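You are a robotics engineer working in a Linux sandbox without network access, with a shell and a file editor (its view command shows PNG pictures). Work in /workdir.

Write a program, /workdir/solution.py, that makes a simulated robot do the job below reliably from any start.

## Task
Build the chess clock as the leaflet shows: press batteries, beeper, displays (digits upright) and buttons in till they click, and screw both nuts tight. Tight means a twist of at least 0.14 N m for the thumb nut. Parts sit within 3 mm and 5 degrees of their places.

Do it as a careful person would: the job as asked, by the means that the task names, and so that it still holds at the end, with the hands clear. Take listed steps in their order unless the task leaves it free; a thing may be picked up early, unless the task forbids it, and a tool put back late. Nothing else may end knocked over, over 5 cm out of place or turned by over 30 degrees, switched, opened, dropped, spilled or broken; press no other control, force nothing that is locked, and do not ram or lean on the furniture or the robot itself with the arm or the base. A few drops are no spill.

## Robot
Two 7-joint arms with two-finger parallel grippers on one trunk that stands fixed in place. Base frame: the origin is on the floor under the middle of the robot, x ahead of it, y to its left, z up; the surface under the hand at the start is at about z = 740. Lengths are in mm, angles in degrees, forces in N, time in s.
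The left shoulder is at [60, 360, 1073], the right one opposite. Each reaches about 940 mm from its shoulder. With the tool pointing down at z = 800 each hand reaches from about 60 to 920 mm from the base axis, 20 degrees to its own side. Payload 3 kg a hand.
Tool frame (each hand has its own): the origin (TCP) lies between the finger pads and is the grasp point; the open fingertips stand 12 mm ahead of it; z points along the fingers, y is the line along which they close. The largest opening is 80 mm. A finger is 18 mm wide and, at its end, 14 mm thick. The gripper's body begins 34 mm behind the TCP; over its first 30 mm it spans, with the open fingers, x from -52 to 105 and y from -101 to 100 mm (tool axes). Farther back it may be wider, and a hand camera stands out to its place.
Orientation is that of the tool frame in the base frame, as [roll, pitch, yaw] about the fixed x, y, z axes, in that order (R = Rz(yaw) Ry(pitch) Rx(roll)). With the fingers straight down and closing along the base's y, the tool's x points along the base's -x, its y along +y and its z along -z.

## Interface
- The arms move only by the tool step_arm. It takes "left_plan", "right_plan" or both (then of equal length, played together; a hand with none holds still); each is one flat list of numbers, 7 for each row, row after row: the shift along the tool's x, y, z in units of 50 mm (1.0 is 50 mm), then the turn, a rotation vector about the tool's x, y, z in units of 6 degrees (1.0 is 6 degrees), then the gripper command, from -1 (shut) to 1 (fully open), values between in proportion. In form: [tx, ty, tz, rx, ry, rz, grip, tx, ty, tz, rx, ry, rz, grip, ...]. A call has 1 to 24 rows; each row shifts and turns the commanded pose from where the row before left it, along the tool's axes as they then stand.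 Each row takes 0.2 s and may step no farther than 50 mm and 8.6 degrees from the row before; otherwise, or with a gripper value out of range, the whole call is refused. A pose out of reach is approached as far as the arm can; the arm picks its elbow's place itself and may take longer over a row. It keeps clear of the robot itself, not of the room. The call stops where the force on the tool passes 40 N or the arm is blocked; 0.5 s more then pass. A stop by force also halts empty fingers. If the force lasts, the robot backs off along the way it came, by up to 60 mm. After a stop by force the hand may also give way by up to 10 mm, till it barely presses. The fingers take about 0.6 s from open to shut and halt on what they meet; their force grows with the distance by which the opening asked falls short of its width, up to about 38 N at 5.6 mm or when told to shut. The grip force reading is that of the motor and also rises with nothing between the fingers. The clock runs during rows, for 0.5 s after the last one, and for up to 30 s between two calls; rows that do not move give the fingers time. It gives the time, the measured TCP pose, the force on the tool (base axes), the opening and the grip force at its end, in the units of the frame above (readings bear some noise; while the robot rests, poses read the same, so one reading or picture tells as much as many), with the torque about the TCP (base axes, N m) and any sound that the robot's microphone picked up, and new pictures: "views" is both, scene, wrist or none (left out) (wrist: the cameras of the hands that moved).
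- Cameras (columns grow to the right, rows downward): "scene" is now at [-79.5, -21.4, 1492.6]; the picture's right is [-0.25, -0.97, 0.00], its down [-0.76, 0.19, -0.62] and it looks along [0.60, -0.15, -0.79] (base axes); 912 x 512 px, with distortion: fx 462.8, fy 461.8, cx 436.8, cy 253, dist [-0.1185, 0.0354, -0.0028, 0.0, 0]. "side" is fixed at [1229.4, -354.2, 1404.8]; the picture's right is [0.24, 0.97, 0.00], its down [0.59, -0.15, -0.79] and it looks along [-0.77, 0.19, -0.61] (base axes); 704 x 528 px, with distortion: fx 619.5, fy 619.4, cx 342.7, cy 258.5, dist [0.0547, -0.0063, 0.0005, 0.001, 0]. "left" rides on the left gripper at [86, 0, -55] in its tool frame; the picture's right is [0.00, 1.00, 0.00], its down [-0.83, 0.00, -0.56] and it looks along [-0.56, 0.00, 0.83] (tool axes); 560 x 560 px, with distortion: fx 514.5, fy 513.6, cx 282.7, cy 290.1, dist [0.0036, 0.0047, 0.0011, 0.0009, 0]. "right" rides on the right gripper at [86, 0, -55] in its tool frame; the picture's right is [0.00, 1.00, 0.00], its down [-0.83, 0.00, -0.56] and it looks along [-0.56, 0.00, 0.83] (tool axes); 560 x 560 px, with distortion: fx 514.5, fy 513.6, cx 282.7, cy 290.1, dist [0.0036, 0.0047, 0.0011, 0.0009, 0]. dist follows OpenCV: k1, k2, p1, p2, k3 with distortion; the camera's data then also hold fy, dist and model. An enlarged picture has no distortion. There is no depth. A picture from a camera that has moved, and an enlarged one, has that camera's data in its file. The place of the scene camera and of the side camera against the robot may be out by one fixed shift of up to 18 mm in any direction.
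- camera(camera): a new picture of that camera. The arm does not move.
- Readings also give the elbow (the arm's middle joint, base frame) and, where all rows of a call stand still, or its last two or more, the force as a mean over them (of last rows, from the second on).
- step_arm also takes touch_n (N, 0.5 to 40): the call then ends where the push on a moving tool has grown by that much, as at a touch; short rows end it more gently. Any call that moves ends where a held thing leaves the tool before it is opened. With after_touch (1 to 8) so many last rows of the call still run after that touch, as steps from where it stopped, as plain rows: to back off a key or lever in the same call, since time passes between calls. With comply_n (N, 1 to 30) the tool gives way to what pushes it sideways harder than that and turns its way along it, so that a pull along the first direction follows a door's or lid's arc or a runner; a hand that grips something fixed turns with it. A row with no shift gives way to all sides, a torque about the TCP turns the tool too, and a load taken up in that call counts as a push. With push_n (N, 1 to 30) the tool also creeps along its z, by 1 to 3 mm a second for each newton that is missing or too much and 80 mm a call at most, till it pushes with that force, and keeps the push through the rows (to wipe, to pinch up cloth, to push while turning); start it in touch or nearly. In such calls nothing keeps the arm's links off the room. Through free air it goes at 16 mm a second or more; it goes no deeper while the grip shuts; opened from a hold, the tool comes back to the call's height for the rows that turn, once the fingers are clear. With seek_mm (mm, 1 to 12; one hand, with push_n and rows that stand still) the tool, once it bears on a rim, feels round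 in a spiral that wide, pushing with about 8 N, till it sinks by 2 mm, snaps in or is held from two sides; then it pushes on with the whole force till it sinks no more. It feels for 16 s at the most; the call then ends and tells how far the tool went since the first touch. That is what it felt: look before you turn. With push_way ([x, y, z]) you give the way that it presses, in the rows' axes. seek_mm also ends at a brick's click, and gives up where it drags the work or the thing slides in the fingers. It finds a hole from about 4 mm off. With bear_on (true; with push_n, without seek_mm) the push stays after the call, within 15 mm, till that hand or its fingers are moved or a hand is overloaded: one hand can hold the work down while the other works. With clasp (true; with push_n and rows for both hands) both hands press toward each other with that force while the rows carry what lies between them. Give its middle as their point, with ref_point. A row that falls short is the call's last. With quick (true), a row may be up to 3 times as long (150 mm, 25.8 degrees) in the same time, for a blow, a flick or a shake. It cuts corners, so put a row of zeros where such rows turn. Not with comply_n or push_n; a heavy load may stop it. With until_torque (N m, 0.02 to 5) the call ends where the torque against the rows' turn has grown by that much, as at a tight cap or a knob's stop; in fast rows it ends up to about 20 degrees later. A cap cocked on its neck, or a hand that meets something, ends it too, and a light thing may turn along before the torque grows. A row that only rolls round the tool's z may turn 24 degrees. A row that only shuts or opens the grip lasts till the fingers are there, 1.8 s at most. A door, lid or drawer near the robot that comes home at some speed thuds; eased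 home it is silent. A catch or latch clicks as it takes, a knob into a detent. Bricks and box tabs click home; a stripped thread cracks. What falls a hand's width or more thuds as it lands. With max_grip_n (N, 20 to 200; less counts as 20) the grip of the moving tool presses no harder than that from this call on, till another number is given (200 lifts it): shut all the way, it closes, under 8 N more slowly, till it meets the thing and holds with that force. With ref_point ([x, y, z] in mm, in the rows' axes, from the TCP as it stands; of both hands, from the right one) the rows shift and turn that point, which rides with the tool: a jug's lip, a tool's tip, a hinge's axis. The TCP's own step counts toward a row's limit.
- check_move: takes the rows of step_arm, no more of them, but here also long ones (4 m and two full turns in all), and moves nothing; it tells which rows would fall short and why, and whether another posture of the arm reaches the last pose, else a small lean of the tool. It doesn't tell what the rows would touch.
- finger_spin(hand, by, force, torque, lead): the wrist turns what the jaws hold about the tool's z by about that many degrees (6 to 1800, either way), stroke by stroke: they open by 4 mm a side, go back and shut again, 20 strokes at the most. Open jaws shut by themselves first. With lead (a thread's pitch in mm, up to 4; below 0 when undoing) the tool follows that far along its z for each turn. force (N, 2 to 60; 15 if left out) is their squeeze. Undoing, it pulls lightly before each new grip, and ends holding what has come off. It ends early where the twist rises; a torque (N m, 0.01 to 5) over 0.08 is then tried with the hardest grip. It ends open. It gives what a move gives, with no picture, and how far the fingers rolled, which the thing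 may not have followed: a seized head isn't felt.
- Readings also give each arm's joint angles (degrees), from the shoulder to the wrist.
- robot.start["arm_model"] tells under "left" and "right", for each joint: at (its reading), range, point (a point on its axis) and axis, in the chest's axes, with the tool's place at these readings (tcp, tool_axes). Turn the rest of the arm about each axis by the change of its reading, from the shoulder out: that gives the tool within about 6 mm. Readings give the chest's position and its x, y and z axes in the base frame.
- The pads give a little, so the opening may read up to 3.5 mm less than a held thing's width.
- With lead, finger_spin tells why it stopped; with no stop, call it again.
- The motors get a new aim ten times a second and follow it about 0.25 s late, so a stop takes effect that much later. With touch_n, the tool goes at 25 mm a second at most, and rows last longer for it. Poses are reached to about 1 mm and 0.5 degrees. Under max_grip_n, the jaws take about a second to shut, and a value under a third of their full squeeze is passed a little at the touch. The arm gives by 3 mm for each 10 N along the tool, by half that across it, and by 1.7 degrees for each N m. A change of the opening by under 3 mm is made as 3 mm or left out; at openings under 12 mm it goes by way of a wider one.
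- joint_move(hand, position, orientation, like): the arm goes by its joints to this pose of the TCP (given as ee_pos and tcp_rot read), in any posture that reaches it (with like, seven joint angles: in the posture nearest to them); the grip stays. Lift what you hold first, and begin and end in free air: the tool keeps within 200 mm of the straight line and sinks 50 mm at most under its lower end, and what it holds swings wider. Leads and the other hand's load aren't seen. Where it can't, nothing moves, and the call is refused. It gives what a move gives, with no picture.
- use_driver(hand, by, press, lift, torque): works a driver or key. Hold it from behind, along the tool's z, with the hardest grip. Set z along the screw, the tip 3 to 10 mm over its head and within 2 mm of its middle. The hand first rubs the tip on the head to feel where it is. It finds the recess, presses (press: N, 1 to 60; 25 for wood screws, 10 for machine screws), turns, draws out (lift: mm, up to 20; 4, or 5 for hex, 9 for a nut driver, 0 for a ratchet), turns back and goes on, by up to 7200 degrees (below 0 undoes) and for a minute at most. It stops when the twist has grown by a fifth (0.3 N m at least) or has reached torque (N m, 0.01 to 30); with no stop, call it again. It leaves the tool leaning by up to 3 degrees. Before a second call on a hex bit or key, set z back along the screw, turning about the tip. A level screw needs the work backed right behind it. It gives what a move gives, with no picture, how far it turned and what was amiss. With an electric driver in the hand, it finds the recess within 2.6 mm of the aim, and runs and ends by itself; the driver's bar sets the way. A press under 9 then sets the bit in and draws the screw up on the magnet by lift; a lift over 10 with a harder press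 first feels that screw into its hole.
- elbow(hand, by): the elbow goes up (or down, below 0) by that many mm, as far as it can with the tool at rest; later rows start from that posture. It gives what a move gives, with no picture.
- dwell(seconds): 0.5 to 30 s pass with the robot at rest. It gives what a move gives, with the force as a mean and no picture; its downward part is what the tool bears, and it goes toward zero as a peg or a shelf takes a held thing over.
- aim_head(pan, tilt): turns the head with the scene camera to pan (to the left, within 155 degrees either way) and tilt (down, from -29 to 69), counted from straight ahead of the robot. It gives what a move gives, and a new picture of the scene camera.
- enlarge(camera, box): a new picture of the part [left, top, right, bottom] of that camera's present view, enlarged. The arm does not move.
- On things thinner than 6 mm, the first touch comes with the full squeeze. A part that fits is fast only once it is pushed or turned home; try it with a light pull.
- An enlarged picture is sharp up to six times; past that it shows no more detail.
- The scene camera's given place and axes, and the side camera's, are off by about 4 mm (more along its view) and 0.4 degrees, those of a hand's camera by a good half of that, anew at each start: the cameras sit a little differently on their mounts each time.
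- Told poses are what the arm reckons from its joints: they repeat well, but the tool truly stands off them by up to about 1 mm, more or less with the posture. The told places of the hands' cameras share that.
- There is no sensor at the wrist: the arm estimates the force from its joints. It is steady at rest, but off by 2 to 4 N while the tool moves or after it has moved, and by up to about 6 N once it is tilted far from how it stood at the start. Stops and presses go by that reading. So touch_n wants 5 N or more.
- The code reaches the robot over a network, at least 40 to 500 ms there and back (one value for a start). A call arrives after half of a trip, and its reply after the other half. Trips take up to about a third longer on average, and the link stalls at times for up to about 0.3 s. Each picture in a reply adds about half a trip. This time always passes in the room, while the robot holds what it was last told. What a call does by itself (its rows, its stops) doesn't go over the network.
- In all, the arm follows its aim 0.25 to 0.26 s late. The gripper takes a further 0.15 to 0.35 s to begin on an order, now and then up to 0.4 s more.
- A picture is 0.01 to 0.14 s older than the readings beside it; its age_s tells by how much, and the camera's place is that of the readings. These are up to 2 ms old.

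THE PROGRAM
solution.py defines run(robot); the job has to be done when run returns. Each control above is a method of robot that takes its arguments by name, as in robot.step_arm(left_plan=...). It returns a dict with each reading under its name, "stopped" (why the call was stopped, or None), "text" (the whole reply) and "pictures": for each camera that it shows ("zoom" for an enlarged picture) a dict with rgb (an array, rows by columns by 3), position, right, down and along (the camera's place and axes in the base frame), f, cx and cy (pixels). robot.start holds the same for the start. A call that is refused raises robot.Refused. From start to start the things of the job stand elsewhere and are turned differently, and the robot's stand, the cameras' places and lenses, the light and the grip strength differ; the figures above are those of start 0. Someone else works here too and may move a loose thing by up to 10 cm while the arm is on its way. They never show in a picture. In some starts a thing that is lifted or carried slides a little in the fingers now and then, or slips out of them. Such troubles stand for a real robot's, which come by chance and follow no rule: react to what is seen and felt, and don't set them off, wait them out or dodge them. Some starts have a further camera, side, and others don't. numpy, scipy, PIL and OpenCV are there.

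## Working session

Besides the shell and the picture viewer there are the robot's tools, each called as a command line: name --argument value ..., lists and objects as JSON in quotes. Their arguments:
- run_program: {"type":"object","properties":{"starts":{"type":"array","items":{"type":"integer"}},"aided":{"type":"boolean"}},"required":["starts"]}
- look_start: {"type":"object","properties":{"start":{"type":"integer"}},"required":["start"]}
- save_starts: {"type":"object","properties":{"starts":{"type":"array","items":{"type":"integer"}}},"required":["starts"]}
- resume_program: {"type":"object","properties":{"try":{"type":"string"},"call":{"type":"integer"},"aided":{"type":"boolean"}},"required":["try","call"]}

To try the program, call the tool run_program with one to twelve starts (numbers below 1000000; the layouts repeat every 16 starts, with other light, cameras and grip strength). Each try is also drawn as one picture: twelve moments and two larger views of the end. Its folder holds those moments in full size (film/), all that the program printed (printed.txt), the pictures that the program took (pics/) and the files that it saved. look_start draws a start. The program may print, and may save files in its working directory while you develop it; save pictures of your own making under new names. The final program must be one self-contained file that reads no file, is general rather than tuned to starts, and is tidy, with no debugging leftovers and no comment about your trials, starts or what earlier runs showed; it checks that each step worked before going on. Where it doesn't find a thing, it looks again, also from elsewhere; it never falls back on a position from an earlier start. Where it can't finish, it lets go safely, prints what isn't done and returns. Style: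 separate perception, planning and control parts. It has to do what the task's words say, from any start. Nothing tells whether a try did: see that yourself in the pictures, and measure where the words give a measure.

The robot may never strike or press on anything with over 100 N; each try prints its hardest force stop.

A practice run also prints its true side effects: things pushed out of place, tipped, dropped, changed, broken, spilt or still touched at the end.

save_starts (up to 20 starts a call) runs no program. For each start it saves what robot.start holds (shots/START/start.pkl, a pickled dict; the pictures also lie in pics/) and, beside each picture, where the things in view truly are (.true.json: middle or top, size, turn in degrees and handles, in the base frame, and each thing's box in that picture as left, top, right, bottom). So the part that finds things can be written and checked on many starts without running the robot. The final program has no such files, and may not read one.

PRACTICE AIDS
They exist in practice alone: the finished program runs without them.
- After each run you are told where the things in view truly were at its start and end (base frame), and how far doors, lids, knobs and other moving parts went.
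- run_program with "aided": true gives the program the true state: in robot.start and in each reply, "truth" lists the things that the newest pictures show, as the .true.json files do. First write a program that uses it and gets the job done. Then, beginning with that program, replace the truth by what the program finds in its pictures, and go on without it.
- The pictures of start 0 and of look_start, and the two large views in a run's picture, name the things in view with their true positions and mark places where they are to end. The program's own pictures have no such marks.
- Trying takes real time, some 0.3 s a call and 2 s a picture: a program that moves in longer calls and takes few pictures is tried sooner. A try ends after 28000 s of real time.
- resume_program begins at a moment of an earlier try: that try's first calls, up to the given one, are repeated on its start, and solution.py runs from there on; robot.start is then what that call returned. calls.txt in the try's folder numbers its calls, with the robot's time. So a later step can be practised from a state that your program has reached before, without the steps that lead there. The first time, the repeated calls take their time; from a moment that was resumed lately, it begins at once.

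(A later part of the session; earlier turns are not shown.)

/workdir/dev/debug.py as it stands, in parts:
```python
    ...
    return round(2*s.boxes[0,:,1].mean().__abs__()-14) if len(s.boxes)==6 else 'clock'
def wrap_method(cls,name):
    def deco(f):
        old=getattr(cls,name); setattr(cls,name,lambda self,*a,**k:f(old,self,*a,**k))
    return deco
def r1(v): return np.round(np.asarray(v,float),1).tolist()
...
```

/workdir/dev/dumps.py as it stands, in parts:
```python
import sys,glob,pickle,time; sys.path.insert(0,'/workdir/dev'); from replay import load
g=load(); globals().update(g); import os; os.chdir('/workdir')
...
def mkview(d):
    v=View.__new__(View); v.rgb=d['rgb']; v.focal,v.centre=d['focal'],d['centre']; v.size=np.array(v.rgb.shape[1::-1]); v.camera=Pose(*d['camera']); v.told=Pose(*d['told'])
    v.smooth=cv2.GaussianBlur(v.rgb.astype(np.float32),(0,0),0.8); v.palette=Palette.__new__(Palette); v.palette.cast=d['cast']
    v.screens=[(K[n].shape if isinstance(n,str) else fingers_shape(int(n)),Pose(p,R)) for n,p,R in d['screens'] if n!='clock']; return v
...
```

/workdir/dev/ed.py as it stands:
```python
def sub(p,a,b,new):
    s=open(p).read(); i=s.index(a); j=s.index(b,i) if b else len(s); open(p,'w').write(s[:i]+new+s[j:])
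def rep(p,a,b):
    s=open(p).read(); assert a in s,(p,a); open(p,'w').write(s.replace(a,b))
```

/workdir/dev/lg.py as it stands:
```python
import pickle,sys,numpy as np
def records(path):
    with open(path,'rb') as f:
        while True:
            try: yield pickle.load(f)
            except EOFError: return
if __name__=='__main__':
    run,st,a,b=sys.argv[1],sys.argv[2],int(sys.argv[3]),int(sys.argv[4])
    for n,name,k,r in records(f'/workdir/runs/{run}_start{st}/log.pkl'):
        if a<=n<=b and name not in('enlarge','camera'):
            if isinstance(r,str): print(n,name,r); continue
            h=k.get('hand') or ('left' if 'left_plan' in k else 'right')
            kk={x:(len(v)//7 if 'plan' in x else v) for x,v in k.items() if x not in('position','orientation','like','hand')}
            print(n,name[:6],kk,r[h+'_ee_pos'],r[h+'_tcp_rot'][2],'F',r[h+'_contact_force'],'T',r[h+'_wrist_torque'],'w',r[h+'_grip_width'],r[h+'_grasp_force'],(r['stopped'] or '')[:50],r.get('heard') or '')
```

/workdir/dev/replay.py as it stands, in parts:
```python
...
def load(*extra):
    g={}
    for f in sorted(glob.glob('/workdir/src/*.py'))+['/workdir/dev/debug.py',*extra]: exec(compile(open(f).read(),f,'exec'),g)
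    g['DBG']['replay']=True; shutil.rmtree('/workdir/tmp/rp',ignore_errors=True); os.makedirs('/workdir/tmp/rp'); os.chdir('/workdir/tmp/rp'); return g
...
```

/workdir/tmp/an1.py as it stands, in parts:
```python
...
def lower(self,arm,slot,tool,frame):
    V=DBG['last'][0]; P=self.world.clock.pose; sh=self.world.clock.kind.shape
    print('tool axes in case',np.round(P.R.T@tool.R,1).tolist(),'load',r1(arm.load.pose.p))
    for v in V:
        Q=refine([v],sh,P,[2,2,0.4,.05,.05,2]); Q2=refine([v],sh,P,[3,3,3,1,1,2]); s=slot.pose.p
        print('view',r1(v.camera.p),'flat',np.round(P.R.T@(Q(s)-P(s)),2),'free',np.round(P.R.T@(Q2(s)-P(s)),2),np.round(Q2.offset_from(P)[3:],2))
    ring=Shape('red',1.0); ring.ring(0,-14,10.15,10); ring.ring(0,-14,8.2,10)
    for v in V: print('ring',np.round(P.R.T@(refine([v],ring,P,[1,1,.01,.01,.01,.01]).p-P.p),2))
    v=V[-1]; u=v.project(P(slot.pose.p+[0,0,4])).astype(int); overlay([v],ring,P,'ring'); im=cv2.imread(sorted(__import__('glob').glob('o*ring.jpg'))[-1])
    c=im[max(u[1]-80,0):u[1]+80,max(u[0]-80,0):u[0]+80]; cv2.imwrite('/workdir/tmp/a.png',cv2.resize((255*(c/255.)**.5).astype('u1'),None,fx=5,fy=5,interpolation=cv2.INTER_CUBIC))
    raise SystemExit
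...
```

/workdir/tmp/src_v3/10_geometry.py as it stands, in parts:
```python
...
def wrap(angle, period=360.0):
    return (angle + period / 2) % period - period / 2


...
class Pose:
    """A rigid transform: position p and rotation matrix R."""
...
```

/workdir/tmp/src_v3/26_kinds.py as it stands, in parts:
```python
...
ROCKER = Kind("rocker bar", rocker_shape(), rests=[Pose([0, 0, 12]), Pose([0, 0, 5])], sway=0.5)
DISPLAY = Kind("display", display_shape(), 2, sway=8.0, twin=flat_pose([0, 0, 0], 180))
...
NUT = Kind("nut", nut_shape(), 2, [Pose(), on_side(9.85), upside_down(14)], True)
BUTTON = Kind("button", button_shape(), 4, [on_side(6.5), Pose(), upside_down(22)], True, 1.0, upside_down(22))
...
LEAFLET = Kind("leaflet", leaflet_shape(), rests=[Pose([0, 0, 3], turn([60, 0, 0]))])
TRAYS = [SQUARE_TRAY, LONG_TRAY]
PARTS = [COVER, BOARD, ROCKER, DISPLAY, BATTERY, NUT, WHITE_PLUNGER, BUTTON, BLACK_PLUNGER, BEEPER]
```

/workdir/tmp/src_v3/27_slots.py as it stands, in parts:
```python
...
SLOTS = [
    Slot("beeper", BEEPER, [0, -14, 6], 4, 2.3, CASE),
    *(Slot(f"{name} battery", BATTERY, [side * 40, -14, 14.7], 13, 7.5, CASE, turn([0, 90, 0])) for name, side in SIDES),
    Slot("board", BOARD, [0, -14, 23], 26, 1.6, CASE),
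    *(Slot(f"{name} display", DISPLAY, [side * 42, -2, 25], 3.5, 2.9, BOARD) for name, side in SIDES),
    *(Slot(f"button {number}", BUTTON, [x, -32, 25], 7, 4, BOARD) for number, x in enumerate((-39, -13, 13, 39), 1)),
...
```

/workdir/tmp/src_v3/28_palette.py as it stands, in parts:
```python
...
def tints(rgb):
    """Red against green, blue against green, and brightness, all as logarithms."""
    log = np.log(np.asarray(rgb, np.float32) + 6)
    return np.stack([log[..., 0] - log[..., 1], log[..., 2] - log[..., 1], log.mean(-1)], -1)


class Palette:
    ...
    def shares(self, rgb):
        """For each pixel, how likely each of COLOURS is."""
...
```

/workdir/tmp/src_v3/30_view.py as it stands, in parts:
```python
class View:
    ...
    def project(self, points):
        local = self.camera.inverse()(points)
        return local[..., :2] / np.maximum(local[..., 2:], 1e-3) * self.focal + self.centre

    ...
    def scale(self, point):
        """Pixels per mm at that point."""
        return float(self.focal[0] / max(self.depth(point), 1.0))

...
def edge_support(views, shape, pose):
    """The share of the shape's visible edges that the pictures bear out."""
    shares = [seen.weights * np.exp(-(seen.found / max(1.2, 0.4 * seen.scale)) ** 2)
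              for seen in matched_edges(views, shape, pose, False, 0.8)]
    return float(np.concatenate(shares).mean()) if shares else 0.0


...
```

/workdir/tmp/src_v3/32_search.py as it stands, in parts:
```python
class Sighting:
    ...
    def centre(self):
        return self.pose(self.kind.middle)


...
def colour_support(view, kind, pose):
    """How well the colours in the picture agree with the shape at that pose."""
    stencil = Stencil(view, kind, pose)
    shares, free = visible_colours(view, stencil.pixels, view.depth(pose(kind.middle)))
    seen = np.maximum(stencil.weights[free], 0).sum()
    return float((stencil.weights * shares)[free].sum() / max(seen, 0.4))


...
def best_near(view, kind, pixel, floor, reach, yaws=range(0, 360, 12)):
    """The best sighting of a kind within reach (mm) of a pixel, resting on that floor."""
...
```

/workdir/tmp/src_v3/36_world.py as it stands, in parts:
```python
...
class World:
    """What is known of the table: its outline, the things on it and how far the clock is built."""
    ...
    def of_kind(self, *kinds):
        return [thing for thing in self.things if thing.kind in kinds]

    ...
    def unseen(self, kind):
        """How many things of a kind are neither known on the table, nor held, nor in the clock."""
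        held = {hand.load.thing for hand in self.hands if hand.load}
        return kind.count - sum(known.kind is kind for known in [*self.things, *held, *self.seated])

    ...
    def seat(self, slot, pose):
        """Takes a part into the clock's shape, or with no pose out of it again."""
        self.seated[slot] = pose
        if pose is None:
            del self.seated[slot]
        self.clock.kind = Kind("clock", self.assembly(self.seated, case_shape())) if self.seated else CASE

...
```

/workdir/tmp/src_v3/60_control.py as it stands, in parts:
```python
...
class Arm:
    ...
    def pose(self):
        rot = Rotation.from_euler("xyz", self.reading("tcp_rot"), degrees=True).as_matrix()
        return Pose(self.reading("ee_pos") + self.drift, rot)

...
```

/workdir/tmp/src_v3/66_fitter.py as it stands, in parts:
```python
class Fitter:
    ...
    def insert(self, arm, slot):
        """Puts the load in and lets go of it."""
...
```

```bash
cd /workdir && cat > dev/surveys.py <<'E'
"""Benchmark of World.survey on dumped surveys: surveys.py [pattern]"""
import sys; sys.path.insert(0,'/workdir/dev')
import os; os.environ['OMP_NUM_THREADS']=os.environ['OPENBLAS_NUM_THREADS']='1'
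from dumps import *
from lg import records
import multiprocessing as mp
cv2.setNumThreads(1)
NAMES={'circuit board':'board','clock cover':'cover','clock display':'display','push button':'button','thumb nut':'nut','clock case':'case'}
def truth_at(d,n):
    T=None
    for i,name,k,r in records(d+'/log.pkl'):
        if i>n: break
        if isinstance(r,dict) and r.get('truth') and name=='aim_head': T=r['truth']
    return T
def world_of(f):
    d=pickle.load(open(f,'rb')); V=[mkview(v) for v in d['views']]; W=World([])
    for n,p,R in d['seated']: W.seat(next(s for s in SLOTS if s.name==n),Pose(p,R))
    return W,V
def one(f):
    n=int(os.path.basename(f)[1:5]); T=truth_at(os.path.dirname(f),n); W,V=world_of(f); t0=time.time()
    RAW['survey'](W,*V); dt=time.time()-t0; out=[]
    C=next((np.array(t['centre']) for t in T if t['name']=='clock case'),None)
    left=[t for t in W.things if t.kind in PARTS]
    for t in T:
        k=NAMES.get(t['name'],t['name']); c=np.array(t['centre'])
        if k=='case':
            if W.clock.pose is None or np.linalg.norm(W.clock.centre[:2]-c[:2])>25: out.append('MISS case')
            continue
        m=[x for x in left if x.kind.name==k and np.linalg.norm(x.centre[:2]-c[:2])<25]
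        if m:
            x=min(m,key=lambda x:np.linalg.norm(x.centre-c)); left.remove(x)
            if k in('display','board','cover') and abs(x.pose.tilt-t['tilt'])>30: out.append(f'TILT {k}')
        elif not any(s.kind.name==k for s in W.seated) or np.linalg.norm(c[:2]-C[:2])>85: out.append(f'miss {k}{[int(v) for v in c]}')
    nuts=[x for x in left if x.kind is NUT]
    out+=[f'FALSE {x.kind.name}{[int(v) for v in x.centre]}' for x in left if x not in nuts[:1]]
    out+=[f'no {k.name}' for k in (LEAFLET,*TRAYS,NUT) if W.unseen(k)]
    for x in W.of_kind(*TRAYS):
        if abs(wrap(x.pose.yaw+90))>10: out.append(f'YAW {x.kind.name} {x.pose.yaw:.0f}')
    for x in W.of_kind(LEAFLET): out.append(f'#{x.pose.p[0]:.0f},{x.pose.p[1]:.0f},{x.pose.yaw:.0f}')
    return f,out,dt
def files():
    F=[]
    for d in sorted(glob.glob('/workdir/runs/03*_start*')):
        L=sorted(glob.glob(d+'/d*_survey.pkl')); F+=L[1:2]+L[2:][-1:]
    return F
if __name__=='__main__':
    F=[f for f in files() if len(sys.argv)<2 or sys.argv[1] in f]
    with mp.Pool(8) as p: R=p.map(one,F)
    for f,out,dt in R:
        if any(o[0]!='#' for o in out): print(f[14:-11],'; '.join(out))
    print(len(R),'surveys, time max %.1f'%max(r[2] for r in R))
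E
python3 - <<'E'
import sys; sys.path.insert(0,'/workdir/dev')
from ed import *
rep('/workdir/dev/debug.py',"def wrap_method(cls,name):\n    def deco(f):\n        old=getattr(cls,name);","RAW={}\ndef wrap_method(cls,name):\n    def deco(f):\n        old=RAW[name]=getattr(cls,name);")
E
nproc; time python3 dev/surveys.py
```

```text
2
030_start0/d1072 miss button[434, -600, 994]; #815,-75,-84
030_start1/d0416 miss beeper[368, -379, 10]; #730,50,-84
030_start2/d0304 miss board[415, 500, 987]; #904,-43,-96
032_start36/d0033 miss rocker bar[572, -230, 760]; miss button[541, -288, 754]; miss button[690, -477, 746]; FALSE button[1116, 107, 746]; FALSE button[930, -51, 746]; no leaflet; YAW square tray 88
032_start36/d0798 no leaflet
032_start37/d0591 miss rocker bar[480, -99, 745]; #860,-30,-100
032_start38/d0033 miss display[407, -36, 747]; FALSE display[659, 181, 747]; #801,-49,-96
032_start38/d0257 miss display[407, -36, 747]; #801,-49,-96
032_start44/d0032 miss button[814, 73, 746]; YAW square tray 90; #910,7,-92
032_start44/d0686 miss display[617, 341, 760]; miss button[814, 73, 746]; YAW square tray -180; #910,7,-92
032_start45/d0038 miss button[591, -249, 754]; YAW square tray 90; #820,53,-99
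032_start47/d0029 YAW square tray -104; #834,94,-107
032_start47/d0805 YAW square tray -104; #855,83,-100
37 surveys, time max 64.4
real	2m11.180s
user	4m6.644s
sys	0m7.662s
```

```bash
cd /workdir && sed -i 's/mp.Pool(8)/mp.Pool(2)/' dev/surveys.py && cat > tmp/t2.py <<'E'
import sys; sys.path.insert(0,'/workdir/dev')
from surveys import *
cases=[('032_start36/d0033',[572,-230,760],ROCKER),('032_start36/d0033',[541,-288,754],BUTTON),('032_start36/d0033',[690,-477,746],BUTTON),('032_start37/d0591',[480,-99,745],ROCKER),('032_start38/d0033',[407,-36,747],DISPLAY),('032_start38/d0033',[655,181,747],DISPLAY),('032_start44/d0032',[814,73,746],BUTTON),('032_start45/d0038',[591,-249,754],BUTTON),('032_start44/d0686',[617,341,760],DISPLAY),('032_start36/d0033',[860,0,800],LEAFLET)]
ims=[]
for f,c,k in cases:
    W,V=world_of(f'/workdir/runs/{f}_survey.pkl'); v=V[1]; u=v.project(np.array(c,float)); r=int(max(k.span*.7,25)*v.scale(np.array(c,float))) if k is not LEAFLET else 100
    crop=np.pad(v.rgb,((r,r),(r,r),(0,0)))[int(u[1]):int(u[1])+2*r,int(u[0]):int(u[0])+2*r]
    sh=v.palette.shares(cv2.blur(crop,(3,3))); col=np.array([(200,100,0),(40,90,140),(0,0,200),(0,150,0),(150,255,150),(0,0,0),(0,128,255),(0,255,255),(255,0,255),(255,255,255)],float)
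    ims.append(np.vstack([cv2.resize(crop[...,::-1].astype('u1'),(280,280)),cv2.resize((sh@col).astype('u1'),(280,280))]))
    s=None
    if k is not LEAFLET: s=best_near(v,k,u,740+8*(c[2]>752),12)
    print(f,k.name,np.round(tints(cv2.blur(crop,(3,3))[r,r])-v.palette.cast,2),'cast',np.round(v.palette.cast,2),s and (round(s.score,2),round(colour_support(v,k,s.pose),2),round(edge_support([v],k.shape,s.pose),2),np.round(s.centre)))
cv2.imwrite('/workdir/tmp/a.png',np.vstack([np.hstack(ims[:5]),np.hstack(ims[5:])]))
E
python3 tmp/t2.py
```

```text
032_start36/d0033 rocker bar [ 0.16 -0.15  0.52] cast [-0.15  0.12  4.71] (0.4, 0.51, 0.29, array([ 575., -232.,  760.]))
032_start36/d0033 button [ 0.28 -0.36 -0.41] cast [-0.15  0.12  4.71] (0.27, 0.4, 0.13, array([ 548., -294.,  755.]))
032_start36/d0033 button [ 0.21 -0.28 -0.34] cast [-0.15  0.12  4.71] (0.64, 0.5, 0.78, array([ 689., -479.,  747.]))
032_start37/d0591 rocker bar [ 0.17 -0.16  0.49] cast [-0.11  0.11  4.83] (0.41, 0.56, 0.25, array([ 478., -100.,  752.]))
032_start38/d0033 display [ 0.15 -0.15  0.53] cast [-0.13  0.06  4.9 ] (0.64, 0.54, 0.66, array([406., -36., 749.]))
032_start38/d0033 display [ 0.11 -0.28  0.11] cast [-0.13  0.06  4.9 ] (0.76, 0.63, 0.69, array([659., 182., 747.]))
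032_start44/d0032 button [ 0.19 -0.23  0.44] cast [-0.14  0.03  4.9 ] (0.42, 0.45, 0.5, array([813.,  74., 747.]))
032_start45/d0038 button [ 0.23 -0.28  0.27] cast [-0.17  0.1   4.74] (0.43, 0.53, 0.33, array([ 598., -251.,  754.]))
032_start44/d0686 display [ 0.18 -0.07 -1.13] cast [-0.14  0.03  4.91] (0.31, 0.37, 0.34, array([630., 350., 755.]))
032_start36/d0033 leaflet [ 0.21 -0.19 -0.26] cast [-0.15  0.12  4.71] None
```

View /workdir/tmp/a.png

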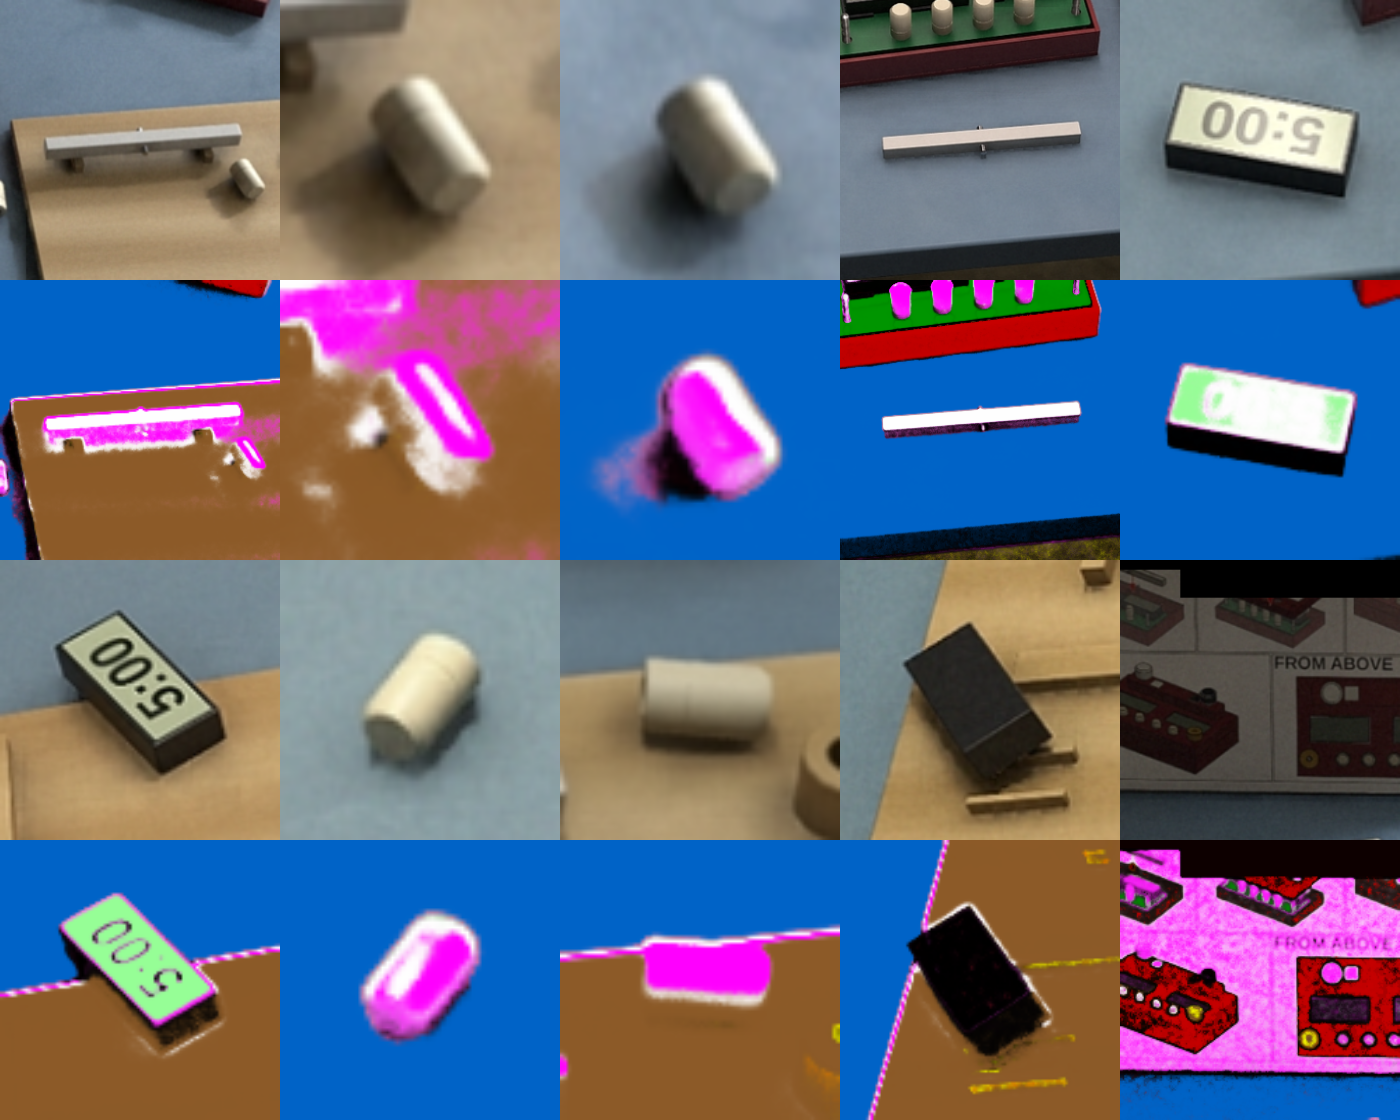

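```bash
cd /workdir && wc -l src/* && cat dev/mk.sh && cat src/25_parts.py src/26_kinds.py
```

```text
    17 src/00_head.py
   105 src/10_geometry.py
   187 src/20_shape.py
   189 src/25_parts.py
    46 src/26_kinds.py
    34 src/27_slots.py
    76 src/28_palette.py
   251 src/30_view.py
   175 src/32_search.py
    39 src/34_calibrate.py
   258 src/36_world.py
    90 src/50_kin.py
    92 src/52_grasps.py
   296 src/54_planner.py
   233 src/60_control.py
   159 src/62_inspector.py
   119 src/64_handler.py
   113 src/66_fitter.py
   125 src/70_job.py
  2604 total
#!/bin/bash
# usage: mk.sh extra.py  -> solution.py = src + extra
cd /workdir; cat src/*.py "$@" > solution.py
def case_shape():
    """Origin under the middle; x to the clock's right, y to its back."""
    shape = Shape("red", 2.5)
    shape.box(0, 0, 170, 100, 0, 6)
    shape.rect(0, 0, 169.9, 99.9, 26)
    shape.rect(0, 0, 164.1, 94.1, 26)
    shape.uprights(0, 0, 169.9, 99.9, 2, 26)
    shape.ring(0, -14, 10.15, 10)
    shape.ring(0, -14, 8.2, 10)
    for side in (-1, 1):
        shape.box(0, side * 48.5, 170, 3, 0, 26)
        shape.box(side * 83.5, 0, 3, 100, 0, 26)
        shape.lathe(side * 73, -32, [(5, 6), (5, 23)], [1])
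        shape.lathe(side * 73, -32, [(2.5, 23), (2.5, 47.5), (1.5, 49)], [], "any")
        shape.block(side * 54, 34, 5.8, 9.6, 6, 24)
        shape.box(0, 34 + side * 8.1, 11.8, 4.3, 6, 27.8)
        for x in (20, 73):
            shape.block(side * x, 12, 5.7, 5.7, 6, 23)
        for x in (13.6, 66.4):
            shape.block(side * x, -14, 1.75, 10, 6, 19.9, "any")
        for x in (23, 57):
            shape.box(side * x, -14, 5.7, 20, 6, 7, "black")
            for y in (-23.2, -4.8):
                shape.block(side * x, y, 5.7, 2.8, 6, 15.6, "black")
        for y in (25.9, 42.1):
            shape.block(side * 4.2, y, 3.4, 4.3, 27.8, 34)
    return shape


def cover_shape():
    shape = Shape("red", 2.5)
    shape.block(0, 0, 170, 100, 0, 15)
    shape.box(0, 34, 128, 24, 15, 28)
    shape.box(0, 34, 140, 12, 15, 28)
    for z in (15, 28):
        shape.rect(0, 34, 139.8, 23.9, z, 7)
    for side, colour in ((-1, "white"), (1, "black")):
        shape.patch(side * 42, -2, 60.4, 26.4, 15, "other")
        shape.patch(side * 30, 34, 14, 14, 28, colour)
        shape.spot(side * 50, 34, 4.6, 28, "other")
        for x, radius in ((13, 7.4), (39, 7.4), (73, 3)):
            shape.spot(side * x, -32, radius, 15, "other")
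    return shape


def board_shape():
    shape = Shape("green", 2.0)
    shape.box(0, 0, 160, 60, 0, 2)
    shape.rect(0, 0, 160, 60, 2, 3)
    shape.block(0, 12, 15.9, 24.1, 2, 14, "black", 0.5)
    for side in (-1, 1):
        shape.spot(side * 73, -18, 3, 2, "other")
        shape.patch(side * 42, 12, 44, 6, 2, "brass")
        for x in (13, 39):
            shape.lathe(side * x, -18, [(2.5, 2), (2.5, 8), (1.6, 9)], [2], "any")
        for end in (-1, 1):
            shape.block(side * 42 + end * 30.3, 12, 2, 28.6, 2, 5, "black")
            for y in (-1.3, 25.3):
                shape.block(side * 42 + end * 20.8, y, 18, 2, 2, 5, "black")
    return shape


def display_shape():
    """Its marks lie on strokes of "5:00" where the face would be blank if it were upside down."""
    shape = Shape("glass", 1.5)
    shape.block(0, 0, 58, 24, 0, 14, "black", 1.1)
    shape.patch(0, 0, 54.9, 20.9, 14, "glass")
    shape.box(0, 0, 40, 15, 14, 14.1, "any")
    for x, y in ((6.6, 1.8), (17.6, 2.0), (10.8, -3.0), (-14.0, 1.2)):
        shape.marks.append(([x, y, 14.2], [-x, -y, 14.2]))
    return shape


def battery_shape():
    shape = Shape("orange", 1.2)
    shape.lathe(0, 0, [(7.25, -21), (7.25, 21)], [0, 1])
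    shape.lathe(0, 0, [(7.25, -25.05), (7.25, -21)], [0], "any")
    shape.lathe(0, 0, [(7.25, 21), (7.25, 25.05)], [1], "any")
    for end in (-1, 1):
        shape.ring(0, 0, 6.9, end * 25.1)
    return shape


def beeper_shape():
    shape = Shape("black", 1.0)
    shape.lathe(0, 0, [(7.4, 0), (8, 1), (8, 14.3), (7.4, 15)], [1, 2, 3])
    shape.spot(0, 0, 1.6, 15, "any")
    shape.marks = [(4 * level(angle) + 15.2 * Z_AXIS, 15.2 * Z_AXIS) for angle in range(0, 360, 90)]
    return shape


GROOVE_Z = 7.05


def button_shape():
    """The hole is at the lower end, and a fine groove runs round it."""
    shape = Shape("cream", 0.8)
    shape.lathe(0, 0, [(6.1, 0), (6.5, 0.4), (6.5, 20), (5.05, 22)], [0, 1, 3])
    shape.spot(0, 0, 3.5, 0, "any")
    shape.ring(0, 0, 6.5, GROOVE_Z)
    for angle in range(0, 360, 60):
        shape.marks.append((level(angle) - 0.2 * Z_AXIS, 4.8 * level(angle) - 0.2 * Z_AXIS))
    return shape


def nut_shape():
    shape = Shape("brass", 1.0)
    shape.lathe(0, 0, [(5.8, 0), (5.8, 4.1), (9.9, 4.1), (9.9, 13.5), (9.55, 14)], [0, 2, 3, 4])
    for z in (0, 14):
        shape.spot(0, 0, 2.8, z, "any")
    return shape


def plunger_shape(colour):
    shape = Shape(colour, 1.0)
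    shape.lathe(0, 0, [(3, 0), (4, 1.3), (4, 25)], [1], "any")
    shape.lathe(0, 0, [(11, 25), (11, 35), (9, 37)], [0, 1, 2])
    return shape


def rocker_shape():
    """Origin in the middle of the axle, which runs along y."""
    shape = Shape("white", 2.0)
    shape.block(0, 0, 119.9, 9.9, -5, 5, radius=0.75)
    shape.rect(0, 0, 119.9, 9.9, -5, radius=-0.75)
    shape.box(0, 0, 3, 20, -1.5, 1.5, "any")
    return shape


def square_tray_shape():
    shape = Shape("wood", 4.0)
    shape.block(0, 0, 220, 210, 0, 8)
    for x in (-57, 57):
        shape.block(x, 63, 7.5, 48, 8, 17)
    for x in (-58, 39):
        shape.block(x, 1, 40, 14, 8, 12)
    for x, y in itertools.product((-68, 9), (-39.3, -58)):
        shape.block(x, y, 30, 3, 8, 12)
    return shape


def long_tray_shape():
    shape = Shape("wood", 4.0)
    shape.block(0, 0, 270, 150, 0, 8)
    for x in (-100, -20):
        shape.block(x, 38, 6, 20, 8, 15)
    for x in (53, 108):
        shape.lathe(x, 38, [(8, 8), (8, 18)], [1])
        shape.spot(x, 38, 4.5, 18, "any")
    return shape


def leaflet_shape():
    """The printed plate, with its origin at the middle of its foot."""
    shape = Shape("white", 8.0)
    shape.box(0, 151, 423, 302, -3, 0)
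    shape.rect(0, 151, 423, 302, 0)
    shape.box(0, 150, 380, 250, 0, 0.1, "any")
    return shape


FINGERTIP = 12.0


@functools.cache
def fingers_shape(opening):
    """The two fingers in the tool frame."""
    shape = Shape("black", 2.5)
    for side in (-1, 1):
        for width, inner, outer, low, high in ((18, 0, 14, -6, FINGERTIP), (20, 5, 20, -15, -6), (22, 7, 25, -34, -15)):
            shape.block(0, side * (opening + inner + outer) / 2, width, outer - inner, low, high)
    return shape


@functools.cache
def hand_shape(opening):
    """The fingers with the gripper's body, its camera and the wrist."""
    shape = Shape("black", 10.0)
    shape.include(fingers_shape(opening), Pose())
    shape.block(0, 0, 46, 202, -44, -34)
    shape.block(0, 0, 62, 202, -112, -44)
    shape.block(-40, 0, 24, 40, -86, -45)
    shape.block(93, 0, 32, 30, -88, -52)
    shape.block(55, 0, 60, 12, -102, -70)
    shape.block(0, 0, 96, 184, -150, -112)
    shape.lathe(0, 0, [(65, -270), (65, -150)], [0, 1])
    return shape


TABLE_Z = 740.0
TRAY_HEIGHT = 8.0


class Kind:
    """A sort of thing: its shape, how many there are, and how it comes to rest."""

    def __init__(self, name, shape, count=1, rests=None, round_=False, sway=0.2, twin=None):
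        self.name, self.shape, self.count = name, shape, count
        self.round = round_                 # the same at every turn about its z
        self.sway = sway                    # how far it may be tilted on a tray's ridges
        self.twin = twin                    # the turn after which it looks nearly the same
        self.rests = rests or [Pose()]      # on a level surface at z = 0; the first is the usual
        low, high = shape.bounds
        self.middle, self.span = (low + high) / 2, float(np.linalg.norm(high - low))
        self.large = self.span > 150


def on_side(height, tip=90.0):
    """A round thing that lies with its origin at that height."""
    return Pose([0, 0, height], turn([0, tip, 0]))


def upside_down(height):
    return on_side(height, 180)


CASE = Kind("case", case_shape())
COVER = Kind("cover", cover_shape(), sway=1.0)
BOARD = Kind("board", board_shape(), sway=8.0)
ROCKER = Kind("rocker bar", rocker_shape(), rests=[Pose([0, 0, 12]), Pose([0, 0, 5])], sway=0.5)
DISPLAY = Kind("display", display_shape(), 2, sway=8.0, twin=flat_pose([0, 0, 0], 180))
BATTERY = Kind("battery", battery_shape(), 2, [on_side(7.25)], True, 6.0)
NUT = Kind("nut", nut_shape(), 2, [Pose(), on_side(9.85), upside_down(14)], True)
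BUTTON = Kind("button", button_shape(), 4, [on_side(6.5), Pose(), upside_down(22)], True, 1.0, upside_down(22))
WHITE_PLUNGER = Kind("white plunger", plunger_shape("white"), 1, [Pose(), on_side(3.8, 74), upside_down(37)], True)
BLACK_PLUNGER = Kind("black plunger", plunger_shape("black"), 1, WHITE_PLUNGER.rests, True)
BEEPER = Kind("beeper", beeper_shape(), 1, [Pose(), on_side(8), upside_down(15)], True, twin=upside_down(15))
SQUARE_TRAY = Kind("square tray", square_tray_shape())
LONG_TRAY = Kind("long tray", long_tray_shape())
LEAFLET = Kind("leaflet", leaflet_shape(), rests=[Pose([0, 0, 3], turn([60, 0, 0]))])

TRAYS = [SQUARE_TRAY, LONG_TRAY]
PARTS = [COVER, BOARD, ROCKER, DISPLAY, BATTERY, NUT, WHITE_PLUNGER, BUTTON, BLACK_PLUNGER, BEEPER]
```

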